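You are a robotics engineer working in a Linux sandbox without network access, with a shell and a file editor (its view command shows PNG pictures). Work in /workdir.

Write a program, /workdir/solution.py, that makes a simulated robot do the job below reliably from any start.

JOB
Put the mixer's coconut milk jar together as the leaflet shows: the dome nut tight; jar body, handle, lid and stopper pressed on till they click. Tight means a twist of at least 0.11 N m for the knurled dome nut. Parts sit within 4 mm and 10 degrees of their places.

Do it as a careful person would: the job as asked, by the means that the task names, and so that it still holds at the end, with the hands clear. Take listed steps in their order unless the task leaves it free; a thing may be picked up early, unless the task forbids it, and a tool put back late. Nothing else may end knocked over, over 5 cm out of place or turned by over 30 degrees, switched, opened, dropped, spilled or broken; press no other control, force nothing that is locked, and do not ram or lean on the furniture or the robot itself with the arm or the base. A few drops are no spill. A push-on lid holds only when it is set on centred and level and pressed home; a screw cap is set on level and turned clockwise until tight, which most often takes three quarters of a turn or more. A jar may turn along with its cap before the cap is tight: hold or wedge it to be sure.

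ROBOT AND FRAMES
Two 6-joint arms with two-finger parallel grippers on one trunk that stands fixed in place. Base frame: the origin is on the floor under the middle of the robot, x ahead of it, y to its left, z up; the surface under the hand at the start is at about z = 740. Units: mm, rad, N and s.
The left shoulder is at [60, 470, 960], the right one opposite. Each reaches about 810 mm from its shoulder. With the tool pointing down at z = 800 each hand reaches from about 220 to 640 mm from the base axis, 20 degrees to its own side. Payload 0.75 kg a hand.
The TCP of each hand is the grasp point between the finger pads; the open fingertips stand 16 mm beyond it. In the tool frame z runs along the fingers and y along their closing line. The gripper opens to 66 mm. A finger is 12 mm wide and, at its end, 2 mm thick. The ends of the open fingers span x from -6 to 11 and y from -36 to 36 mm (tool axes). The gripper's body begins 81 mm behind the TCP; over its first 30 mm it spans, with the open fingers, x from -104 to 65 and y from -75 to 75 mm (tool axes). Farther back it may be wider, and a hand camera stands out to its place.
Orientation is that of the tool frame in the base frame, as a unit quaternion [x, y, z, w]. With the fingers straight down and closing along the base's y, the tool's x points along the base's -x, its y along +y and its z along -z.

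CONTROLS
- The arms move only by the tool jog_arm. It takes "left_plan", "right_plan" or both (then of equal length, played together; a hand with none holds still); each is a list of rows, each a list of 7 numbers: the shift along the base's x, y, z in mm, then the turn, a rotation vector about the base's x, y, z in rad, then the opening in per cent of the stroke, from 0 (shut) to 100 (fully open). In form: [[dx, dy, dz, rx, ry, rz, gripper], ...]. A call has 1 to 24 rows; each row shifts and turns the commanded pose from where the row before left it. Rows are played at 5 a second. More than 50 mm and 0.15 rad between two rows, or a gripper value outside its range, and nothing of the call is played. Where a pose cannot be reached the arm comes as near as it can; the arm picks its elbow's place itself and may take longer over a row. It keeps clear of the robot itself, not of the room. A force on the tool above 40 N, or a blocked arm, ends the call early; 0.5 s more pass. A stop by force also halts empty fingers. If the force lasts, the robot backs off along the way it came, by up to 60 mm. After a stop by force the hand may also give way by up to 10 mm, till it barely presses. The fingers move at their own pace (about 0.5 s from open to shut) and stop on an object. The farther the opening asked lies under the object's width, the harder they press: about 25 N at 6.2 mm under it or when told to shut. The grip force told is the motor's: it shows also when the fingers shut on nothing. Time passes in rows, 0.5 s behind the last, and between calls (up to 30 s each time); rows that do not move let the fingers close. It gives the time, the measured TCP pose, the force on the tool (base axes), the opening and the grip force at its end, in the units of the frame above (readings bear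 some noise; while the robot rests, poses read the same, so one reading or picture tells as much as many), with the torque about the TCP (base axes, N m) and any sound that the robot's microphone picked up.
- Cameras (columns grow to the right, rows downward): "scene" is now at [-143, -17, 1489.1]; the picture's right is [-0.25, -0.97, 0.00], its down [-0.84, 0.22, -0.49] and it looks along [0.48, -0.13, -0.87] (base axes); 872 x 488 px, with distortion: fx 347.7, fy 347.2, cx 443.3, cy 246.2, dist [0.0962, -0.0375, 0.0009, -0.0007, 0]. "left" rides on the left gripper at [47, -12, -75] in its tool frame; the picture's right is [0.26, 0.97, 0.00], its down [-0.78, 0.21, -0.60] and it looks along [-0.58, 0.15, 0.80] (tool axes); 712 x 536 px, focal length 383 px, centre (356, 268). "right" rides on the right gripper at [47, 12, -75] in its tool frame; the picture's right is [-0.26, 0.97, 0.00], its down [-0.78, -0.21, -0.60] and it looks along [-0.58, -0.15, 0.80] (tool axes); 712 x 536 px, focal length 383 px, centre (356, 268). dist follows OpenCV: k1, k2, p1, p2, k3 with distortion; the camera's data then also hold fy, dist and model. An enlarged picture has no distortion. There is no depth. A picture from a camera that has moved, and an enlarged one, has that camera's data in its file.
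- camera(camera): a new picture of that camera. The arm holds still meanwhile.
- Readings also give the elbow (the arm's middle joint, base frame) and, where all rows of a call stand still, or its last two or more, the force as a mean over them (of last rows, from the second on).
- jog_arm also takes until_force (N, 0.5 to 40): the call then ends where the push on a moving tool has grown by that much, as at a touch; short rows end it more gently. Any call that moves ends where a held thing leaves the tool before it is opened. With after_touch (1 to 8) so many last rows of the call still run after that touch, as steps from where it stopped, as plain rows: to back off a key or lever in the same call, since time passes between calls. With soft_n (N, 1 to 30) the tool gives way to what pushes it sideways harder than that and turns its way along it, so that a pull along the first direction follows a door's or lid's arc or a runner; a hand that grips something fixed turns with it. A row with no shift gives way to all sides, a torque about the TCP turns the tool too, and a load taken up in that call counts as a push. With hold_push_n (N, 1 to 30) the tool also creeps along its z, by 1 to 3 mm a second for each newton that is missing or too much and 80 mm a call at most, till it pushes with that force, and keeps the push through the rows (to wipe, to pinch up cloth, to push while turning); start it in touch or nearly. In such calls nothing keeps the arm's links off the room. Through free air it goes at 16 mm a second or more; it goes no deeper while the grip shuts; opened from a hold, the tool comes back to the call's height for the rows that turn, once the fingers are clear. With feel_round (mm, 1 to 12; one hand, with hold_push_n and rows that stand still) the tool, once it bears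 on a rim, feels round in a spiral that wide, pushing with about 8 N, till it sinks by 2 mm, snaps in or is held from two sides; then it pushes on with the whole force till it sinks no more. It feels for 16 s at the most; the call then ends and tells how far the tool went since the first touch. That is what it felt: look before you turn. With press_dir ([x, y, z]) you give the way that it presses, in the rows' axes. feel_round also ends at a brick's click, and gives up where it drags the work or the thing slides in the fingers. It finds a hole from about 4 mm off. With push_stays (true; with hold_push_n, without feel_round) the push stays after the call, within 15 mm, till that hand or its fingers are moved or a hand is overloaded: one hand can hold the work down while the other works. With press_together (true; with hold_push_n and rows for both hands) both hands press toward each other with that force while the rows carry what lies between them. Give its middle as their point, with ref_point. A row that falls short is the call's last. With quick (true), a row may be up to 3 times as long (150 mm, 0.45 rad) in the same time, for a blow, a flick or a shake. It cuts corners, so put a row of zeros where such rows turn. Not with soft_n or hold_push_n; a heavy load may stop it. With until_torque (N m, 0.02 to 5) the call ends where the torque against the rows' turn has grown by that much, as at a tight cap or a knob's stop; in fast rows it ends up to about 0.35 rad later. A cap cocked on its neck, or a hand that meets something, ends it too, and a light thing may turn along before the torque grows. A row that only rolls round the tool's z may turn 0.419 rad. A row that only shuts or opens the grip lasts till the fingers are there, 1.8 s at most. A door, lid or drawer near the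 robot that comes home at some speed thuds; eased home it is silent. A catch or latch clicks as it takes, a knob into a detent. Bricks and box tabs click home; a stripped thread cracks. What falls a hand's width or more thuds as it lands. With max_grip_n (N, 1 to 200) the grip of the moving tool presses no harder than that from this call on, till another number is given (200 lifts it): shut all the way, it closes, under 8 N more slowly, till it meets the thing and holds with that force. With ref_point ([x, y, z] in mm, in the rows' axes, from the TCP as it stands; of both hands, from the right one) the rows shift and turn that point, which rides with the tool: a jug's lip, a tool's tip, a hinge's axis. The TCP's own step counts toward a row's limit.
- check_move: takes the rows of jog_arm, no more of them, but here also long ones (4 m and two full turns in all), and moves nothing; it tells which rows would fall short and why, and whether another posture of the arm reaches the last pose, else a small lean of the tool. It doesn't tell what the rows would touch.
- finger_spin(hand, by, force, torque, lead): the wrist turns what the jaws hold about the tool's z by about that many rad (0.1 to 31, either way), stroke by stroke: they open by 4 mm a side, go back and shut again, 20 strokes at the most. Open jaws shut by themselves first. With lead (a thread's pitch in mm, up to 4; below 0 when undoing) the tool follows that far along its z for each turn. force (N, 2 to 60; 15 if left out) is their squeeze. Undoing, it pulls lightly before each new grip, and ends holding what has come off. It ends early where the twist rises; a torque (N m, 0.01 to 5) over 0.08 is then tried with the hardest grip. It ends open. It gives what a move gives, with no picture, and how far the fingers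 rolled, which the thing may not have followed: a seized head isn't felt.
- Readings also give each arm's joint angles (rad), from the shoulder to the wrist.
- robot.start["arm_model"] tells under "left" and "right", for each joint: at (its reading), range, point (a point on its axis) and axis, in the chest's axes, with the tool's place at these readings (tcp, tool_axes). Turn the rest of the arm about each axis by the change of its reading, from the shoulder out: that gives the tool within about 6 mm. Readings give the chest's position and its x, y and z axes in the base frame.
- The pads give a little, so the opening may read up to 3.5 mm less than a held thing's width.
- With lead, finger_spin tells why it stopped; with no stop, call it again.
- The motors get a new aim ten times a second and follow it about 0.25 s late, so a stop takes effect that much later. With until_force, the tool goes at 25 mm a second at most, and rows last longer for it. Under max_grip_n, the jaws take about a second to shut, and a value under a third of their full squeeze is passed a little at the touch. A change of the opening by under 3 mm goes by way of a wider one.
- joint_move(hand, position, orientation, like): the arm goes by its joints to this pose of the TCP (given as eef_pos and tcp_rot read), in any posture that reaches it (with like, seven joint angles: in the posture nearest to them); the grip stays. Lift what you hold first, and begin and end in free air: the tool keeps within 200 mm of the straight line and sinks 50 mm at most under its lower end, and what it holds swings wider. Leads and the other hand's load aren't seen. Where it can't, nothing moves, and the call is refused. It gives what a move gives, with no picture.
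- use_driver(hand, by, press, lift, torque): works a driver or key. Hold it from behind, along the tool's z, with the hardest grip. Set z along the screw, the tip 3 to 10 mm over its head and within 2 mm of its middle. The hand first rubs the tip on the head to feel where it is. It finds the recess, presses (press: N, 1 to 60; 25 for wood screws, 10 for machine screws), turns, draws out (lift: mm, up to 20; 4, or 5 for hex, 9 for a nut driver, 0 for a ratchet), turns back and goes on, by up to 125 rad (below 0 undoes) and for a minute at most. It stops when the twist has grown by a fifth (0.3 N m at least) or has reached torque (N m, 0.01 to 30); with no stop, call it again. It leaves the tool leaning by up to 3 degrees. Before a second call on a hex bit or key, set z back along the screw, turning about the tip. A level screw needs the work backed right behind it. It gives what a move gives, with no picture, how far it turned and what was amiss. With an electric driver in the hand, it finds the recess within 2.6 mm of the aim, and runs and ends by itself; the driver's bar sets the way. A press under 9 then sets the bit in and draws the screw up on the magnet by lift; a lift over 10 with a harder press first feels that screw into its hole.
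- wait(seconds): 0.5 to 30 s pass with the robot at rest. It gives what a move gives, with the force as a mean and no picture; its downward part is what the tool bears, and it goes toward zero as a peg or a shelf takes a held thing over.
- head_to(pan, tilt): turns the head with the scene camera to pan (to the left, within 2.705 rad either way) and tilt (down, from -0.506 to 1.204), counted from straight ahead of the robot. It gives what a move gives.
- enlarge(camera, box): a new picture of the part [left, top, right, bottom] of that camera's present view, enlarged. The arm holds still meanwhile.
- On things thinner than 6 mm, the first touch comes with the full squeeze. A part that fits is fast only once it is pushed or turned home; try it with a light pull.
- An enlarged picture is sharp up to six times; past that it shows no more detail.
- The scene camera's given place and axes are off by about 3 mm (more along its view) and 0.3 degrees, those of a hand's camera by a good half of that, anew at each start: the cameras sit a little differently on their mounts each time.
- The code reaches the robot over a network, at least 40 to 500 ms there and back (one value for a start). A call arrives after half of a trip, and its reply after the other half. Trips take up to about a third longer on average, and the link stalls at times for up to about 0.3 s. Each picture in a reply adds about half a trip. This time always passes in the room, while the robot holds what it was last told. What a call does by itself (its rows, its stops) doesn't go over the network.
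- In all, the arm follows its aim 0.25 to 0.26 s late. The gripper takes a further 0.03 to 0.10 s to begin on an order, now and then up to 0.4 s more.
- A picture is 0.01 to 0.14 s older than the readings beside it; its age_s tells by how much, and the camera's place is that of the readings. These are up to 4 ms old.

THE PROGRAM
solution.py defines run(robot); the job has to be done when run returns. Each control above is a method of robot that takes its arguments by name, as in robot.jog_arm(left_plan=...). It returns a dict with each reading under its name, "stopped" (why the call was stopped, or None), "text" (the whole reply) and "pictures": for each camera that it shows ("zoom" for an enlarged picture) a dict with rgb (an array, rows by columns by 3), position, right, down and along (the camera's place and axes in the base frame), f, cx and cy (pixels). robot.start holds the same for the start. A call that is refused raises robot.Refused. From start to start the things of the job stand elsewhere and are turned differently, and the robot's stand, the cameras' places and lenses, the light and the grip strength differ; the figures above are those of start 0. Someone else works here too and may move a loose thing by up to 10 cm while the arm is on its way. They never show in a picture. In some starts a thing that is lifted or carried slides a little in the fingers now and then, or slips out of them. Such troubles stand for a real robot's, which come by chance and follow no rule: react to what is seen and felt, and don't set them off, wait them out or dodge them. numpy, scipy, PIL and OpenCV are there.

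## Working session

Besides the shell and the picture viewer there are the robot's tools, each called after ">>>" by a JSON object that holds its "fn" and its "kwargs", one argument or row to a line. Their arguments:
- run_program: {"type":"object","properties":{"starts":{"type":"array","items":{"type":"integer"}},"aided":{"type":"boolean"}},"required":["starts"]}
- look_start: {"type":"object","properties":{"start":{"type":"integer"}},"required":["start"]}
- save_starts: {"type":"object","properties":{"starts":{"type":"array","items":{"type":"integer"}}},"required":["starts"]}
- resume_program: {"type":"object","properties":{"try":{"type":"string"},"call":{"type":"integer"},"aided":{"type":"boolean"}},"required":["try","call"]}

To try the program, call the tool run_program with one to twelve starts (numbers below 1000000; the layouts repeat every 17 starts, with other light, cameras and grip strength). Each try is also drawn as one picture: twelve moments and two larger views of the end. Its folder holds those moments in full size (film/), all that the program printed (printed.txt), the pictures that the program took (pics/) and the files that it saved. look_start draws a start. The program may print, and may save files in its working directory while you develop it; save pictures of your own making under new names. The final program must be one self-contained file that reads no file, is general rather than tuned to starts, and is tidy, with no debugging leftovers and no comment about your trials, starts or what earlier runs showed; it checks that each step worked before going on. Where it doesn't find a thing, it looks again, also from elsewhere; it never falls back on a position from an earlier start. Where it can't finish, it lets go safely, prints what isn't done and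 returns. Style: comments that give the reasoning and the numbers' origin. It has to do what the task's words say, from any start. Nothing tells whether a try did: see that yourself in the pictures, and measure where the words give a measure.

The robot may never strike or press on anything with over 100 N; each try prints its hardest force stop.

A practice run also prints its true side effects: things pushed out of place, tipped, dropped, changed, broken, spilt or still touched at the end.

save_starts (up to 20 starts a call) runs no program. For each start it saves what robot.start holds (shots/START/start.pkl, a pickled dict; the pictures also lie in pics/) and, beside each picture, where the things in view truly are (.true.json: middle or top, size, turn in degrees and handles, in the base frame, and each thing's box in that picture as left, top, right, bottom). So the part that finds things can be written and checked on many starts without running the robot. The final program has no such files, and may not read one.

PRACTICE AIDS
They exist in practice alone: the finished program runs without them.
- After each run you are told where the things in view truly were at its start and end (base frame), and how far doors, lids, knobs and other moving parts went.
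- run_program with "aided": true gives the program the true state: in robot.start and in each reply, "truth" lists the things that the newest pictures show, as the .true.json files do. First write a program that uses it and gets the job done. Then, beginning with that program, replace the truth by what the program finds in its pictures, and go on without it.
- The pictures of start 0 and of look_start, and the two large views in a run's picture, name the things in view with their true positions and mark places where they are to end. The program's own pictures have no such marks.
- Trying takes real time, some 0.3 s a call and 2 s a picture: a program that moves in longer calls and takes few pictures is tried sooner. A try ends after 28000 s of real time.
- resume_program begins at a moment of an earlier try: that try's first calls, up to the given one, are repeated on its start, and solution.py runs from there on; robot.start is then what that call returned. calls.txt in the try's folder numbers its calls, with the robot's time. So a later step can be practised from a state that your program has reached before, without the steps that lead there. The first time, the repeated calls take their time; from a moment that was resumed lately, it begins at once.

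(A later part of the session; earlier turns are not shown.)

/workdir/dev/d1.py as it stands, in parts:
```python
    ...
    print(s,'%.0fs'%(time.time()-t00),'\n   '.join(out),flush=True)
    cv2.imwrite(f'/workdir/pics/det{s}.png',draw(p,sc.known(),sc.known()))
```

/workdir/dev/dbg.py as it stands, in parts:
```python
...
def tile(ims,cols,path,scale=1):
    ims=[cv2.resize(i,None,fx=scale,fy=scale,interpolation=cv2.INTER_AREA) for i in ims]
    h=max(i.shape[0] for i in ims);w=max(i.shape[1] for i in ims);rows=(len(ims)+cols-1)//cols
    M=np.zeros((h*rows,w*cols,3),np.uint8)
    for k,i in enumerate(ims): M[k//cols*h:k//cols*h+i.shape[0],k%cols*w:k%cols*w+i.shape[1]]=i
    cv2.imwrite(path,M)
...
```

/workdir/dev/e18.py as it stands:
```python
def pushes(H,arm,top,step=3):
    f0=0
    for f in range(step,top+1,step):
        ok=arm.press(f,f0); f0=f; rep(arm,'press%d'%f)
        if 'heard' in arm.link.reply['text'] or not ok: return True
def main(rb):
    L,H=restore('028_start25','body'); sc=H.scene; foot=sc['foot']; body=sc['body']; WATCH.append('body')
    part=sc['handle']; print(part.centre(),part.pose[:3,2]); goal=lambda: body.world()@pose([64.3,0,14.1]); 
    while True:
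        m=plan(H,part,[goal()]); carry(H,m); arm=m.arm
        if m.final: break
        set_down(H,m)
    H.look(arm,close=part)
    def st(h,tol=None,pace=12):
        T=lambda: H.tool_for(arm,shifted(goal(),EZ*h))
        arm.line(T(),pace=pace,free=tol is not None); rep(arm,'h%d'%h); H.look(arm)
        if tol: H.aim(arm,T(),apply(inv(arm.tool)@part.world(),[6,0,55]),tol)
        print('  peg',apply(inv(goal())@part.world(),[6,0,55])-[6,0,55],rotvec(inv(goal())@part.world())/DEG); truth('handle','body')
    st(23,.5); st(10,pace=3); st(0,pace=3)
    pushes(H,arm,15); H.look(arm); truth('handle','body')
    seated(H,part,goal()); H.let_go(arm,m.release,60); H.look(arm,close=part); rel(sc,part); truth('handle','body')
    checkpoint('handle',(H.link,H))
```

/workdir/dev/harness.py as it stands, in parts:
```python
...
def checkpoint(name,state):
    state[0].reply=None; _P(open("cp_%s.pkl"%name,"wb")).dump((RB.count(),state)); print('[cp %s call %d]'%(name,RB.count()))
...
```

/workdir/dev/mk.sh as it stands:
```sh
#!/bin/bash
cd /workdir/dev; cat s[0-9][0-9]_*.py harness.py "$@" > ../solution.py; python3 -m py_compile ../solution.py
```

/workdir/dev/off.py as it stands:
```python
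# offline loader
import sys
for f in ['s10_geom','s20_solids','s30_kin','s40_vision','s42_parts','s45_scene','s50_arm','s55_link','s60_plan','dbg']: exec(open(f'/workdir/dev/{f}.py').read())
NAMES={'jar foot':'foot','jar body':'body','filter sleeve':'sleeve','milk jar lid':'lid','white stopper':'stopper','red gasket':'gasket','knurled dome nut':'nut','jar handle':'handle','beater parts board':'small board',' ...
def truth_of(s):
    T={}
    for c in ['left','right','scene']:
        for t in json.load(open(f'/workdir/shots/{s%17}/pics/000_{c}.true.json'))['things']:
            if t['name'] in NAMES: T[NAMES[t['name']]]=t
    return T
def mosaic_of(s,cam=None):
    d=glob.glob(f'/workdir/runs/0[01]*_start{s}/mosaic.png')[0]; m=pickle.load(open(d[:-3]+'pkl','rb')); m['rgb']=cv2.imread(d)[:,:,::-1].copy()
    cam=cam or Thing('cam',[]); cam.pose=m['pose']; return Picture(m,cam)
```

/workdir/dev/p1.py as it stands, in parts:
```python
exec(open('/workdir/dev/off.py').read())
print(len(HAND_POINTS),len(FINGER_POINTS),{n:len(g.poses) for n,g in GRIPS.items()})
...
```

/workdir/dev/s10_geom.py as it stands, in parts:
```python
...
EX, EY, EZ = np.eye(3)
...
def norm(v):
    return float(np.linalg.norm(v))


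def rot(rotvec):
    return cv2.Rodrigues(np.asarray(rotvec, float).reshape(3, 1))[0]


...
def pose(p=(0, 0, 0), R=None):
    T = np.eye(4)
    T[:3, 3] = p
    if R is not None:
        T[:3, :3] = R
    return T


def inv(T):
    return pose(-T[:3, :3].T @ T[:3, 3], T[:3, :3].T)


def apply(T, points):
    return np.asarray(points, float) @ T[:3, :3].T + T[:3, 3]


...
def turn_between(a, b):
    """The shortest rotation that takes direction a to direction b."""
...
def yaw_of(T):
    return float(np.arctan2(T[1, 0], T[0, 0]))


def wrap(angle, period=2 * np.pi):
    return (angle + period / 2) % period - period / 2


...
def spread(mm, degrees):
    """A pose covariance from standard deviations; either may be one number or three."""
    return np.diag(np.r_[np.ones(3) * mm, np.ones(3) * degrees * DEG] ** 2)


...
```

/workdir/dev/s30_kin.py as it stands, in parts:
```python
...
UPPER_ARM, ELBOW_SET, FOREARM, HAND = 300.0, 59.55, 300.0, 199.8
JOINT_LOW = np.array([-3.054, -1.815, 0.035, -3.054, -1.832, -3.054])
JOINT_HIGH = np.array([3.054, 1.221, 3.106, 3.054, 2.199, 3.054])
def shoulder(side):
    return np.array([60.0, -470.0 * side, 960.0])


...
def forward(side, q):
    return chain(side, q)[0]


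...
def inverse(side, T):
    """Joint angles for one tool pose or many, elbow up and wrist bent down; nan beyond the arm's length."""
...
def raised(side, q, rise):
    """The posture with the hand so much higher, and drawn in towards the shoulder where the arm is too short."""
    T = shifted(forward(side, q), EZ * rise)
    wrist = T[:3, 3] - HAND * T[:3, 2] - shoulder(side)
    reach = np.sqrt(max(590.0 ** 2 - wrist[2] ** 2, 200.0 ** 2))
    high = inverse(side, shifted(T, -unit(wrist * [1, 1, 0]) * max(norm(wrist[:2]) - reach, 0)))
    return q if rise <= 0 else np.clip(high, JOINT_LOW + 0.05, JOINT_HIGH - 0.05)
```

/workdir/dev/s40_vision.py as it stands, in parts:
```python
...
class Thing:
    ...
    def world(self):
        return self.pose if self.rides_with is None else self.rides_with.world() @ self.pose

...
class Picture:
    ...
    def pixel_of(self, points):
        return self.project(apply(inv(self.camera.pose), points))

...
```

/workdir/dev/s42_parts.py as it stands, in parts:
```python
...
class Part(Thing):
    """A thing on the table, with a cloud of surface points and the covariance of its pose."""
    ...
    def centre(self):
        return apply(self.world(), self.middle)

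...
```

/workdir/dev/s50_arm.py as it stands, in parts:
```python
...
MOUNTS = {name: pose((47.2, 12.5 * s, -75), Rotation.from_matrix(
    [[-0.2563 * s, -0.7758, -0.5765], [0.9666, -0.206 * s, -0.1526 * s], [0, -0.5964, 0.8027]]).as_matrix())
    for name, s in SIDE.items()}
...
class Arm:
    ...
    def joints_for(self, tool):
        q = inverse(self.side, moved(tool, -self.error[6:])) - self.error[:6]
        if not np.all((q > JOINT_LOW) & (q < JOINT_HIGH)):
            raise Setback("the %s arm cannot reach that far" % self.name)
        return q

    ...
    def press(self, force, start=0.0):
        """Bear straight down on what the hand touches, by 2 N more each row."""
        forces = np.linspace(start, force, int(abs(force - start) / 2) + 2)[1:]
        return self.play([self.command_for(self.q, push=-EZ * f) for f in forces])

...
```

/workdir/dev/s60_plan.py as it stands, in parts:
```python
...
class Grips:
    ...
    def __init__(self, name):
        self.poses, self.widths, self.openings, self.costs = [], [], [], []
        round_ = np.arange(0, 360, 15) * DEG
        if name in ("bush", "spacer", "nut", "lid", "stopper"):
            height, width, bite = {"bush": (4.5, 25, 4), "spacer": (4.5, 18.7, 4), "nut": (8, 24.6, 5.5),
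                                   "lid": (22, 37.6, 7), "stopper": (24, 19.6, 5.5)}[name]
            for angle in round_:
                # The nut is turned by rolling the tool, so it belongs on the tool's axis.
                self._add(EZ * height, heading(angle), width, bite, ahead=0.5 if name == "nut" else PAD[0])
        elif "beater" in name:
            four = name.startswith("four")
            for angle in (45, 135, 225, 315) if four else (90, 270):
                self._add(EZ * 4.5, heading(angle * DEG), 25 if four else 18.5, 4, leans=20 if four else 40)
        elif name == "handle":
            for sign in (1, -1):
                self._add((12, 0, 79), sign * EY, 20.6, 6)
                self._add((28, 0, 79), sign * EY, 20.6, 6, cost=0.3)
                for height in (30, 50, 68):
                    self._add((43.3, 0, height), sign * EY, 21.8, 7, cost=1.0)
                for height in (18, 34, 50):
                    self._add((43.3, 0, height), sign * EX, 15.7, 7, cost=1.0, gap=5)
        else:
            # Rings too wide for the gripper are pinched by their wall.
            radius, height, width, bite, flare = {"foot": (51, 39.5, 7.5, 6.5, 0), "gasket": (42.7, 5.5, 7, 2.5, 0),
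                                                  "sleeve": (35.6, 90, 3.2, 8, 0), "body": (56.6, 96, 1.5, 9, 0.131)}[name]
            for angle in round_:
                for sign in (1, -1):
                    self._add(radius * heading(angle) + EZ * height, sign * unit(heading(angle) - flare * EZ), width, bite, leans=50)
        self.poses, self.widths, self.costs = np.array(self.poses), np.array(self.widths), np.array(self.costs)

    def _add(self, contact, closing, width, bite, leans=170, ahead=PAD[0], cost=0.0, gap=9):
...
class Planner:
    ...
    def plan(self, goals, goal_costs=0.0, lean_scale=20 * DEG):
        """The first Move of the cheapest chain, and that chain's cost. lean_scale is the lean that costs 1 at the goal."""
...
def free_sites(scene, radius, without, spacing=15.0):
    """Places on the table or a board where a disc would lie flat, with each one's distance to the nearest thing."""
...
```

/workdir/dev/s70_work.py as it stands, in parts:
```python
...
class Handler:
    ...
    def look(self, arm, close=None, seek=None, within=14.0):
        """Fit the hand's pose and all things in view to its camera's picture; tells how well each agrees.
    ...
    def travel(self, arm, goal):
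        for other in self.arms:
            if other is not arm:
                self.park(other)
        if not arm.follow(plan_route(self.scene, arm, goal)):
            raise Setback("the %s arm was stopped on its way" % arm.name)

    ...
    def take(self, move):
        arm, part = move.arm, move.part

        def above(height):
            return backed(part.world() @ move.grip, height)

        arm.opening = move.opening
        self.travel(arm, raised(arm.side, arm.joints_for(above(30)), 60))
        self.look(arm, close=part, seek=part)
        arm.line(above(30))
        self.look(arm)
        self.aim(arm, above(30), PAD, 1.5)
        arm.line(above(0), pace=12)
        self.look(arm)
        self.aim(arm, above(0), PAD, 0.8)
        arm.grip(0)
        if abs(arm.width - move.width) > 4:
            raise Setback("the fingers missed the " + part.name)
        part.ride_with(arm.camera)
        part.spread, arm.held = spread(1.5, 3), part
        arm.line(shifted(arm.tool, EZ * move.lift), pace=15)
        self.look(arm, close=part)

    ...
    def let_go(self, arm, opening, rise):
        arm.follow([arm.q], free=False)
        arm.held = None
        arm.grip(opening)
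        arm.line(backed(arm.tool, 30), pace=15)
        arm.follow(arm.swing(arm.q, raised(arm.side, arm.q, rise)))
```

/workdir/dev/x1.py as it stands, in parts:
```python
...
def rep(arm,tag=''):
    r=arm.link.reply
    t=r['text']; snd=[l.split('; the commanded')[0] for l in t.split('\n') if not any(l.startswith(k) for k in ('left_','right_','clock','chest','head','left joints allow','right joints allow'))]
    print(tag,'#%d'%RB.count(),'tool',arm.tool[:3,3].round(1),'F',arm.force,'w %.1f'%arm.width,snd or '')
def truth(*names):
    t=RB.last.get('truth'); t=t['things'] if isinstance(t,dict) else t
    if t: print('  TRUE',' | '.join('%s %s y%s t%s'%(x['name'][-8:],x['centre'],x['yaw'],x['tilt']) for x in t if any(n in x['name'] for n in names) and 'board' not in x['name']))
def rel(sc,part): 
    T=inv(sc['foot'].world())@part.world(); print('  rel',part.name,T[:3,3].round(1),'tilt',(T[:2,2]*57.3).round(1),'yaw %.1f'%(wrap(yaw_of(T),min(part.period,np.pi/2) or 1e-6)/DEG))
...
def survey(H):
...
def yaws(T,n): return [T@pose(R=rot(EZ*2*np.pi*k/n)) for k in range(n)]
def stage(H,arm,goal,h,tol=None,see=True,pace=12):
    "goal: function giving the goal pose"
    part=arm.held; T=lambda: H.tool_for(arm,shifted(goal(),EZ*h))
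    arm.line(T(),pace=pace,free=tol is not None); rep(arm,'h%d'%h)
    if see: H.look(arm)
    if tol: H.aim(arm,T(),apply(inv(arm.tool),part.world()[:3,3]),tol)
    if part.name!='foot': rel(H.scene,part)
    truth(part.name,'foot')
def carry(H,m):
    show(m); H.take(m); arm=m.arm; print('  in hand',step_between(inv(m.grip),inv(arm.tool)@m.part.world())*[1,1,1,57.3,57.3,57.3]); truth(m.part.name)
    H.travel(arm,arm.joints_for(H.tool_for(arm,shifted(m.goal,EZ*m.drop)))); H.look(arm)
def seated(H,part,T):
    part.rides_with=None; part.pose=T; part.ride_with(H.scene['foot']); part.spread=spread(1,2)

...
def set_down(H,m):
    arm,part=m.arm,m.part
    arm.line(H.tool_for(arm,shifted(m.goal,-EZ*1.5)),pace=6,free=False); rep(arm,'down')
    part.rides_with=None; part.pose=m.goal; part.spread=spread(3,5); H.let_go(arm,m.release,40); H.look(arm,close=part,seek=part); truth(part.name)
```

View /workdir/pics/m.png

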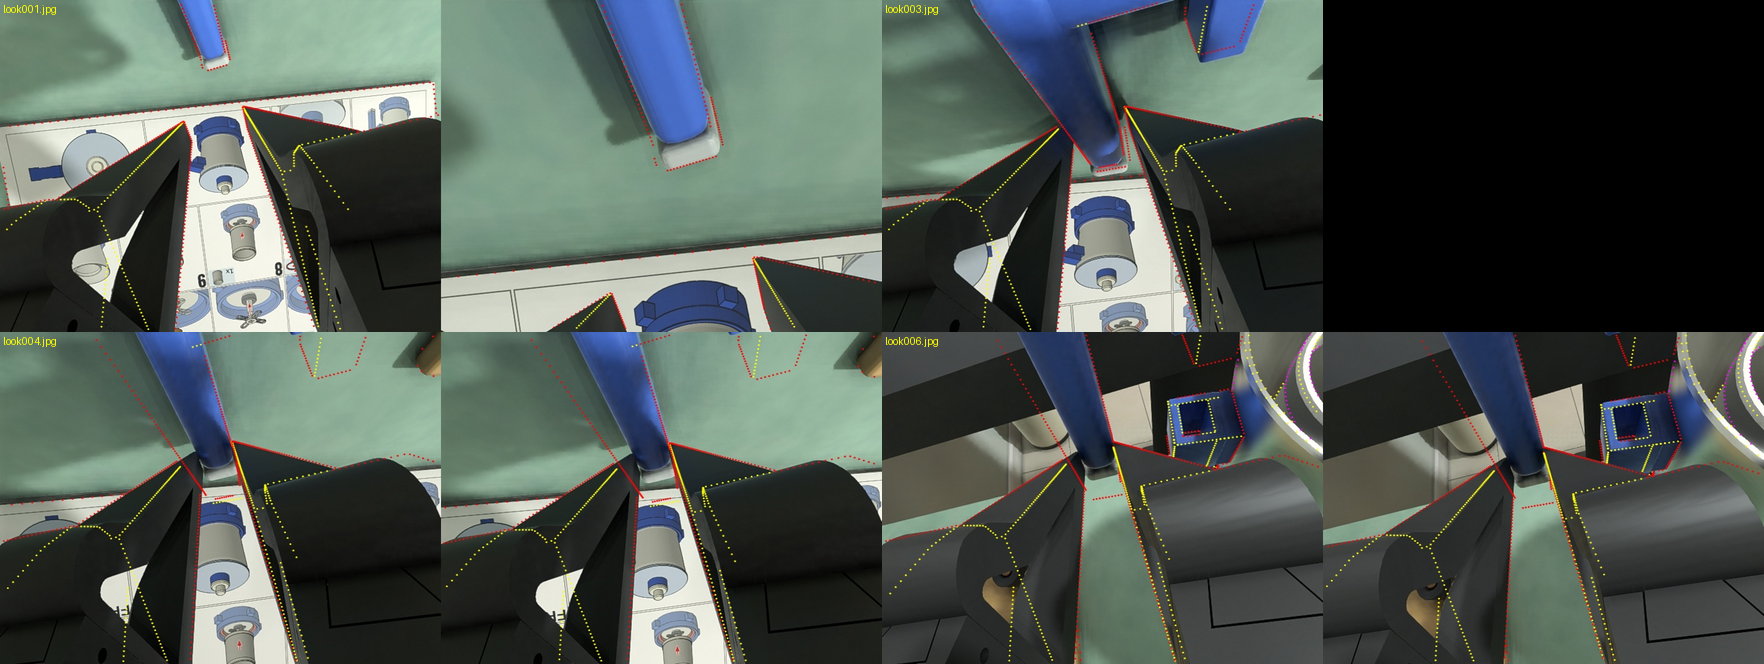

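```bash
cd /workdir/dev && python3 - <<'E'
s=open('s60_plan.py').read()
s=s.replace("""        self.poses, self.widths, self.costs = np.array(self.poses), np.array(self.widths), np.array(self.costs)
""","""        self.poses, self.widths = np.array(self.poses), np.array(self.widths)
        # What the hand's camera cannot see of a part, it cannot steer.
        points = Part(name).points[::20]
        seen = np.array([apply(inv(grip @ MOUNTS["right"]), points) for grip in self.poses])
        self.costs = np.array(self.costs) + 8 * np.mean(seen[..., 1] < -0.68 * seen[..., 2], axis=1)
""")
open('s60_plan.py','w').write(s)
s=open('s30_kin.py').read()
s+='''

def facing(side, q, target):
    """The posture with the wrist where it is and the fingers pointing at a target, which the camera then sees."""
    T = forward(side, q)
    wrist = T[:3, 3] - HAND * T[:3, 2]
    R = turn_between(T[:3, 2] - 0.03 * T[:3, 0], target - wrist) @ T[:3, :3]
    aimed = inverse(side, pose(wrist + HAND * R[:, 2], R))
    aimed[5] = q[5] + wrap(aimed[5] - q[5])
    return np.clip(aimed, JOINT_LOW + 0.05, JOINT_HIGH - 0.05)
'''
open('s30_kin.py','w').write(s)
s=open('s70_work.py').read()
s=s.replace("self.travel(arm, raised(arm.side, arm.joints_for(above(30)), 60))","self.travel(arm, facing(arm.side, raised(arm.side, arm.joints_for(above(40)), 70), part.centre()))")
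open('s70_work.py','w').write(s)
s=open('x1.py').read()
s+='''
def pushes(H,arm,top,step=3):
    f0=0
    for f in range(step,top+1,step):
        ok=arm.press(f,f0); f0=f; rep(arm,'press%d'%f)
        if 'heard' in arm.link.reply['text'] or not ok: return True
def fetch(H,part,goals,**k):
    while True:
        m=plan(H,part,goals,**k); carry(H,m)
        if m.final: return m
        set_down(H,m)
def move_foot(H):
    sc=H.scene; foot=sc['foot']
    S,spare=free_sites(sc,66,[foot]); d=lambda s: np.linalg.norm((S-shoulder(s))[:,:2],axis=1)
    k=np.argmin(d(-1)+5*np.maximum(d(1)-540,0)+2*np.maximum(25-spare,0)); print(S[k],d(1)[k],d(-1)[k],spare[k])
    m=fetch(H,foot,yaws(pose(S[k]),24)); set_down(H,m); foot.pose=pose([*foot.pose[:2,3],S[k][2]],rot(EZ*yaw_of(foot.pose))); foot.spread=spread((3,3,.1),(.05,.05,6))
def put(H,name,h,stages,n=24,force=0,hp=None):
    sc=H.scene; foot=sc['foot']; part=sc[name]; hp=hp or h
    m=fetch(H,part,yaws(foot.pose@pose([0,0,hp]),n)); arm=m.arm
    G=inv(foot.pose)@m.goal; G=pose(R=rot(EZ*np.round(yaw_of(G)/(2*np.pi/n))*2*np.pi/n)); goal=lambda: foot.pose@G
    for s in stages: stage(H,arm,goal,*s)
    if force: pushes(H,arm,force)
    seated(H,part,goal()@pose([0,0,h])); H.let_go(arm,m.release,40); H.look(arm,close=part); rel(sc,part); truth(name,'foot')
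'''
open('x1.py','w').write(s)
E
cat > e19.py <<'E'
def main(rb):
    H=Handler(rb); survey(H); sc=H.scene; foot=sc['foot']
    move_foot(H)
    put(H,'gasket',30,[(52,.6),(42,None,True,3)],hp=44)
    put(H,'sleeve',30.8,[(72,1.5),(46,.7),(29,None,True,4)])
    put(H,'body',38,[(138,1.5),(54,.7),(38,None,True,4)],n=4,force=15)
    checkpoint('body',(H.link,H))
    body=sc['body']; m=fetch(H,sc['handle'],[body.world()@pose([64.3,0,14.1])]); H.look(m.arm,close=m.part); truth('handle','body')
    checkpoint('handle',(H.link,H,m))
E
./mk.sh x1.py e19.py
```

```text
(no output)
```

>>> {"fn": "run_program", "kwargs": {
  "starts": [19],
  "aided": true
}}

```text
start 19: the program crashed; ended at 45 s after 24 calls; force stops 0; side effects: none; picture: runs/031_start19/film.png
truly, at the start (base frame, mm): jar foot middle [361.0, -80.0, 779.0], turned -106.0 degrees; black seal bush middle [309.0, -264.0, 763.0], turned -88.0 degrees; four-armed beater middle [314.0, -394.0, 763.0], turned -88.0 degrees; brass spacer middle [374.0, -262.0, 763.0], turned -88.0 degrees; two-armed beater middle [393.0, -391.0, 763.0], turned -88.0 degrees; red gasket middle [536.0, -416.0, 756.0], turned 146.0 degrees; filter sleeve middle [501.0, 348.0, 795.0], turned 135.0 degrees; knurled dome nut middle [470.0, -154.0, 752.0], turned -4.0 degrees; jar body middle [555.0, 109.0, 804.0], turned 116.0 degrees; jar handle middle [487.0, -2.0, 755.0], turned -22.0 degrees; milk jar lid middle [361.0, 208.0, 767.0], turned 98.0 degrees; white stopper middle [624.0, -102.0, 756.0], turned 77.0 degrees; jar parts board middle [438.0, 180.0, 788.0], turned -90.0 degrees; beater parts board middle [412.0, -335.0, 753.0], turned -88.0 degrees
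truly, at the end (base frame, mm): jar foot middle [421.0, -94.0, 779.0], turned -105.0 degrees; black seal bush middle [309.0, -264.0, 763.0], turned -88.0 degrees; four-armed beater middle [314.0, -394.0, 763.0], turned -88.0 degrees; brass spacer middle [374.0, -262.0, 763.0], turned -88.0 degrees; two-armed beater middle [393.0, -391.0, 763.0], turned -88.0 degrees; filter sleeve middle [501.0, 348.0, 795.0], turned 135.0 degrees; knurled dome nut middle [470.0, -154.0, 752.0], turned -4.0 degrees; jar body middle [555.0, 109.0, 804.0], turned 116.0 degrees; jar handle middle [487.0, -2.0, 755.0], turned -22.0 degrees; milk jar lid middle [361.0, 208.0, 767.0], turned 98.0 degrees; white stopper middle [624.0, -102.0, 756.0], turned 77.0 degrees; jar parts board middle [438.0, 180.0, 788.0], turned -90.0 degrees; beater parts board middle [412.0, -335.0, 753.0], turned -88.0 degrees; jar leaflet middle [777.0, 36.0, 873.0], turned -87.0 degrees
[301. -45. 740.] 488.5754803507847 568.6000351741108 84.43022442659071
plan 2.9s cost 7.0 [('right', 0, 0, [301.0, -45.0], [0.0, 0.0, 1.0])]
MOVE foot right final True lean 0 0 q [1.   0.74 1.36 0.   1.04 0.25] [1.16 0.71 1.42 0.   1.01 0.11] lift 26 drop 26 goal [301. -45. 740.]
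 look 1 #15 tool 0.1mm 6.6d | foot 0.59/658 1.0mm 0.9d
 look 2 #17 tool 0.8mm 0.2d | foot 0.01/306 0.3mm 0.1d
 look 3 #21 tool 0.2mm 0.0d | foot 0.01/243 0.4mm 0.0d
Traceback (most recent call last):
  File "solution.py", line 1559, in run
    try: main(RB)
         ~~~~^^^^
  File "solution.py", line 1652, in main
    move_foot(H)
    ~~~~~~~~~^^^
  File "solution.py", line 1642, in move_foot
    m=fetch(H,foot,yaws(pose(S[k]),24)); set_down(H,m); foot.pose=pose([*foot.pose[:2,3],S[k][2]],rot(EZ*yaw_of(foot.pose))); foot.spread=spread((3,3,.1),(.05,.05,6))
  File "solution.py", line 1635, in fetch
    m=plan(H,part,goals,**k); carry(H,m)
                              ~~~~~^^^^^
  File "solution.py", line 1615, in carry
    show(m); H.take(m); arm=m.arm; print('  in hand',step_between(inv(m.grip),inv(arm.tool)@m.part.world())*[1,1,1,57.3,57.3,57.3]); truth(m.part.name)
             ~~~~~~^^^
  File "solution.py", line 1503, in take
    raise Setback("the fingers missed the " + part.name)
<run_path>.Setback: the fingers missed the foot
```

```bash
cd /workdir/runs; grep -v "^ look\|^h[0-9]\|MOVE" 031_start19/printed.txt | head -32 | cut -c1-200
```

```text
[301. -45. 740.] 488.5754803507847 568.6000351741108 84.43022442659071
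plan 2.9s cost 7.0 [('right', 0, 0, [301.0, -45.0], [0.0, 0.0, 1.0])]
Traceback (most recent call last):
  File "solution.py", line 1559, in run
    try: main(RB)
         ~~~~^^^^
  File "solution.py", line 1652, in main
    move_foot(H)
    ~~~~~~~~~^^^
  File "solution.py", line 1642, in move_foot
    m=fetch(H,foot,yaws(pose(S[k]),24)); set_down(H,m); foot.pose=pose([*foot.pose[:2,3],S[k][2]],rot(EZ*yaw_of(foot.pose))); foot.spread=spread((3,3,.1),(.05,.05,6))
  File "solution.py", line 1635, in fetch
    m=plan(H,part,goals,**k); carry(H,m)
                              ~~~~~^^^^^
  File "solution.py", line 1615, in carry
    show(m); H.take(m); arm=m.arm; print('  in hand',step_between(inv(m.grip),inv(arm.tool)@m.part.world())*[1,1,1,57.3,57.3,57.3]); truth(m.part.name)
             ~~~~~~^^^
  File "solution.py", line 1503, in take
    raise Setback("the fingers missed the " + part.name)
<run_path>.Setback: the fingers missed the foot
```

```bash
cd /workdir/dev && export OMP_NUM_THREADS=1 && (python3 d1.py 17 18 19 20 21 22 23 24 25 > o1.txt & python3 d1.py 26 27 28 29 30 31 32 33 > o2.txt; wait); cut -c1-190 o1.txt o2.txt | grep -v "foot\|  body"
```

```text
17 16s 
   sleeve NONE [(0.147, 0.2), (0.14, 0.09), (0.123, 0.1), (0.263, 0.18), (0.247, 0.14), (0.161, 0.11), (0.153, 0.17)]
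   nut NONE [(0.268, 0.21), (0.266, 0.34), (0.266, 0.29), (0.266, 0.12), (0.275, 0.16), (0.274, 0.3), (0.223, 0.34), (0.222, 0.24)]
19 15s sleeve 0.72 e[ 4. -1.  1.] tilt 170/12 dyaw -0 t1.5 [(0.145, 0.73), (0.122, 0.19), (0.091, 0.18), (0.089, 0.1), (0.185, 0.36), (0.174, 0.4), (0.147, 0.72), (0.14, 0.24)]
   nut 0.41 e[ 4. -4.  0.] tilt 89/86 dyaw 0 t0.8 [(0.167, 0.31), (0.14, 0.31), (0.107, 0.31), (0.102, 0.31), (0.181, 0.41), (0.173, 0.23), (0.155, 0.26), (0.115, 0.25)]
   nut 0.48 e[ 2. -4.  0.] tilt 0/0 dyaw -0 t0.7 [(0.193, 0.48), (0.167, 0.31), (0.151, 0.51), (0.142, 0.31), (0.204, 0.21), (0.196, 0.38), (0.183, 0.42), (0.155, 0.31)]
21 29s leaflet NONE [(0.141, 0.21), (0.119, 0.07), (0.117, 0.09), (0.116, 0.22), (0.109, 0.14), (0.065, 0.19)]
   sleeve NONE [(0.202, 0.22), (0.201, 0.31), (0.2, 0.2), (0.199, 0.23), (0.285, 0.24), (0.284, 0.23), (0.23, 0.27), (0.227, 0.27)]
   stopper NONE [(0.253, 0.2), (0.252, 0.07), (0.252, 0.19), (0.252, 0.09), (0.271, 0.12), (0.271, 0.2), (0.294, 0.26), (0.293, 0.15), (0.255, 0.19), (0.255, 0.17)]
   nut NONE [(0.27, 0.0), (0.27, 0.0), (0.27, 0.0), (0.27, 0.0), (0.298, 0.09), (0.298, 0.18), (0.241, 0.1), (0.241, 0.12)]
   sleeve 0.66 e[-15.  -6.  12.] tilt 1/0 dyaw -0 t2.1 [(0.177, 0.66), (0.134, 0.12), (0.126, 0.3), (0.108, 0.24), (0.192, 0.16), (0.189, 0.07), (0.167, 0.47), (0.14, 0.22)]
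   nut 0.43 e[-1. -2.  0.] tilt 1/0 dyaw 0 t0.8 [(0.169, 0.43), (0.143, 0.24), (0.114, 0.44), (0.092, 0.43), (0.186, 0.29), (0.181, 0.35), (0.157, 0.41), (0.124, 0.41)]
23 19s sleeve 0.56 e[-6. -3.  4.] tilt 175/13 dyaw -0 t2.1 [(0.134, 0.11), (0.129, 0.54), (0.114, 0.09), (0.248, 0.15), (0.24, 0.17), (0.15, 0.56), (0.143, 0.14)]
   nut NONE [(0.242, 0.14), (0.241, 0.15), (0.24, 0.04), (0.239, 0.15), (0.258, 0.1), (0.257, 0.1), (0.206, 0.13), (0.204, 0.13)]
24 19s large board 0.54 e[3. 4. 0.] tilt 0/0 dyaw -180 t1.9 [(0.295, 0.54), (0.285, 0.15), (0.273, 0.36), (0.269, 0.38), (0.264, 0.17), (0.249, 0.08)]
   sleeve 0.53 e[-0.  4.  4.] tilt 175/11 dyaw 0 t2.1 [(0.136, 0.52), (0.119, 0.32), (0.093, 0.19), (0.187, 0.26), (0.174, 0.38), (0.158, 0.53), (0.144, 0.2)]
   nut 0.48 e[4. 1. 0.] tilt 180/180 dyaw 0 t2.3 [(0.215, 0.14), (0.213, 0.13), (0.212, 0.13), (0.209, 0.13), (0.231, 0.1), (0.231, 0.1), (0.184, 0.13), (0.183, 0.48)]
25 16s sleeve 0.50 e[-8. -5.  5.] tilt 5/14 dyaw 0 t1.5 [(0.13, 0.5), (0.127, 0.07), (0.116, 0.19), (0.107, 0.34), (0.22, 0.15), (0.213, 0.19), (0.142, 0.42), (0.132, 0.09)]
   nut NONE [(0.182, 0.34), (0.151, 0.34), (0.123, 0.34), (0.116, 0.34), (0.194, 0.32), (0.189, 0.24), (0.176, 0.35), (0.121, 0.2)]
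   stopper 0.73 e[-2.  0. -1.] tilt 179/5 dyaw 0 t1.2 [(0.23, 0.72), (0.253, 0.51), (0.248, 0.72), (0.237, 0.48), (0.225, 0.47), (0.26, 0.73)]
   nut NONE [(0.184, 0.35), (0.183, 0.35), (0.154, 0.27), (0.153, 0.35), (0.199, 0.3), (0.198, 0.31), (0.182, 0.33), (0.181, 0.33)]
27 27s leaflet NONE [(0.154, 0.31), (0.132, 0.11), (0.127, 0.11), (0.125, 0.1), (0.114, 0.21), (0.076, 0.07)]
   sleeve NONE [(0.209, 0.16), (0.208, 0.18), (0.205, 0.13), (0.205, 0.18), (0.284, 0.18), (0.283, 0.22), (0.241, 0.22), (0.239, 0.29)]
   stopper NONE [(0.253, 0.24), (0.253, 0.16), (0.252, 0.15), (0.252, 0.16), (0.27, 0.13), (0.27, 0.18), (0.296, 0.15), (0.295, 0.16), (0.255, 0.16), (0.255, 0.19)]
   nut NONE [(0.28, 0.0), (0.28, 0.13), (0.28, 0.0), (0.28, 0.13), (0.296, 0.09), (0.296, 0.0), (0.251, 0.1), (0.251, 0.11)]
   sleeve 0.50 e[ 4. -9.  4.] tilt 172/14 dyaw 0 t1.7 [(0.161, 0.4), (0.138, 0.14), (0.12, 0.24), (0.118, 0.17), (0.241, 0.22), (0.237, 0.17), (0.151, 0.5), (0.143, 0.14)]
   nut 0.43 e[ 4. -4.  0.] tilt 180/0 dyaw -0 t0.8 [(0.152, 0.4), (0.109, 0.26), (0.106, 0.4), (0.092, 0.4), (0.163, 0.25), (0.161, 0.24), (0.142, 0.43), (0.108, 0.43)]
   sleeve 0.47 e[ 1. -1.  3.] tilt 175/15 dyaw -0 t1.6 [(0.152, 0.49), (0.125, 0.05), (0.121, 0.34), (0.104, 0.09), (0.221, 0.13), (0.216, 0.19), (0.18, 0.47), (0.145, 0.18)]
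   nut 0.37 e[1. 1. 0.] tilt 1/0 dyaw -0 t0.7 [(0.15, 0.37), (0.149, 0.37), (0.097, 0.21), (0.097, 0.37), (0.17, 0.26), (0.166, 0.26), (0.154, 0.36), (0.104, 0.36)]
30 21s sleeve 0.71 e[-1.  2.  0.] tilt 169/13 dyaw -0 t2.8 [(0.143, 0.4), (0.119, 0.3), (0.116, 0.16), (0.106, 0.08), (0.216, 0.25), (0.204, 0.17), (0.144, 0.6), (0.137, 0.71)]
   nut NONE [(0.224, 0.14), (0.222, 0.15), (0.221, 0.13), (0.22, 0.15), (0.239, 0.1), (0.239, 0.09), (0.195, 0.34), (0.192, 0.14)]
31 23s nut 0.37 e[13. -7. -0.] tilt 180/0 dyaw -0 t2.9 [(0.23, 0.1), (0.229, 0.14), (0.227, 0.13), (0.226, 0.15), (0.244, 0.1), (0.242, 0.1), (0.197, 0.13), (0.196, 0.37)]
32 16s large board 0.67 e[-2. 11. -0.] tilt 0/0 dyaw 0 t2.4 [(0.306, 0.67), (0.3, 0.55), (0.262, 0.08), (0.258, 0.11), (0.256, 0.29), (0.244, 0.07)]
   small board 0.87 e[ 1. 11.  0.] tilt 0/0 dyaw 0 t2.0 [(0.303, 0.87), (0.297, 0.64), (0.244, 0.06), (0.235, 0.12), (0.221, 0.08), (0.215, 0.1)]
   gasket 0.94 e[-1. 15.  1.] tilt 11/10 dyaw -0 t0.2 [(0.14, 0.94)]
   sleeve 0.45 e[-7.  9.  5.] tilt 176/10 dyaw -0 t1.5 [(0.146, 0.12), (0.143, 0.41), (0.119, 0.12), (0.118, 0.38), (0.247, 0.17), (0.245, 0.18), (0.158, 0.12), (0.152, 0.45)]
   handle 0.89 e[-2. 11.  1.] tilt 51/48 dyaw -2 t1.8 [(0.142, 0.53), (0.104, 0.33), (0.097, 0.34), (0.192, 0.89), (0.147, 0.65), (0.176, 0.55), (0.168, 0.52), (0.134, 0.21), (0.126, 0.29)]
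   stopper 0.75 e[-6. 11. -0.] tilt 180/0 dyaw -0 t0.9 [(0.218, 0.74), (0.253, 0.49), (0.24, 0.47), (0.243, 0.52), (0.225, 0.54), (0.247, 0.75)]
   nut 0.59 e[-2. 13.  0.] tilt 0/0 dyaw -0 t0.9 [(0.217, 0.59), (0.181, 0.58), (0.175, 0.35), (0.161, 0.28), (0.217, 0.53), (0.216, 0.57), (0.207, 0.5), (0.169, 0.5)]
   nut 0.41 e[ 4. -0.  0.] tilt 0/0 dyaw -0 t0.8 [(0.159, 0.41), (0.144, 0.25), (0.104, 0.41), (0.09, 0.41), (0.176, 0.34), (0.172, 0.26), (0.154, 0.38), (0.108, 0.38)]
```

```bash
cd /workdir/dev && cat > v1.py <<'E'
exec(open('/workdir/dev/off.py').read())
ims=[]
for n,r,sc in (('sleeve',75,1.0),('nut',25,3),('stopper',25,3)):
  for s in range(17,34):
    p=mosaic_of(s); T=truth_of(s)
    if n not in T: continue
    c=p.pixel_of(np.array(T[n]['centre'])); k=p.f/norm(T[n]['centre']-p.camera.pose[:3,3])
    im=cv2.getRectSubPix(p.rgb[:,:,::-1].copy(),(int(2*r*k),)*2,tuple(map(float,c))); im=cv2.resize(im,(180,180),interpolation=cv2.INTER_CUBIC); cv2.putText(im,str(s),(2,12),0,.45,(0,255,255)); ims.append(im)
  if n=='nut': break
tile(ims,9,'/workdir/pics/m.png')
tile([cv2.imread(f'/workdir/pics/det{s}.png') for s in (21,23)],2,'/workdir/pics/h.png',.55)
E
python3 v1.py
```

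```text
(no output)
```

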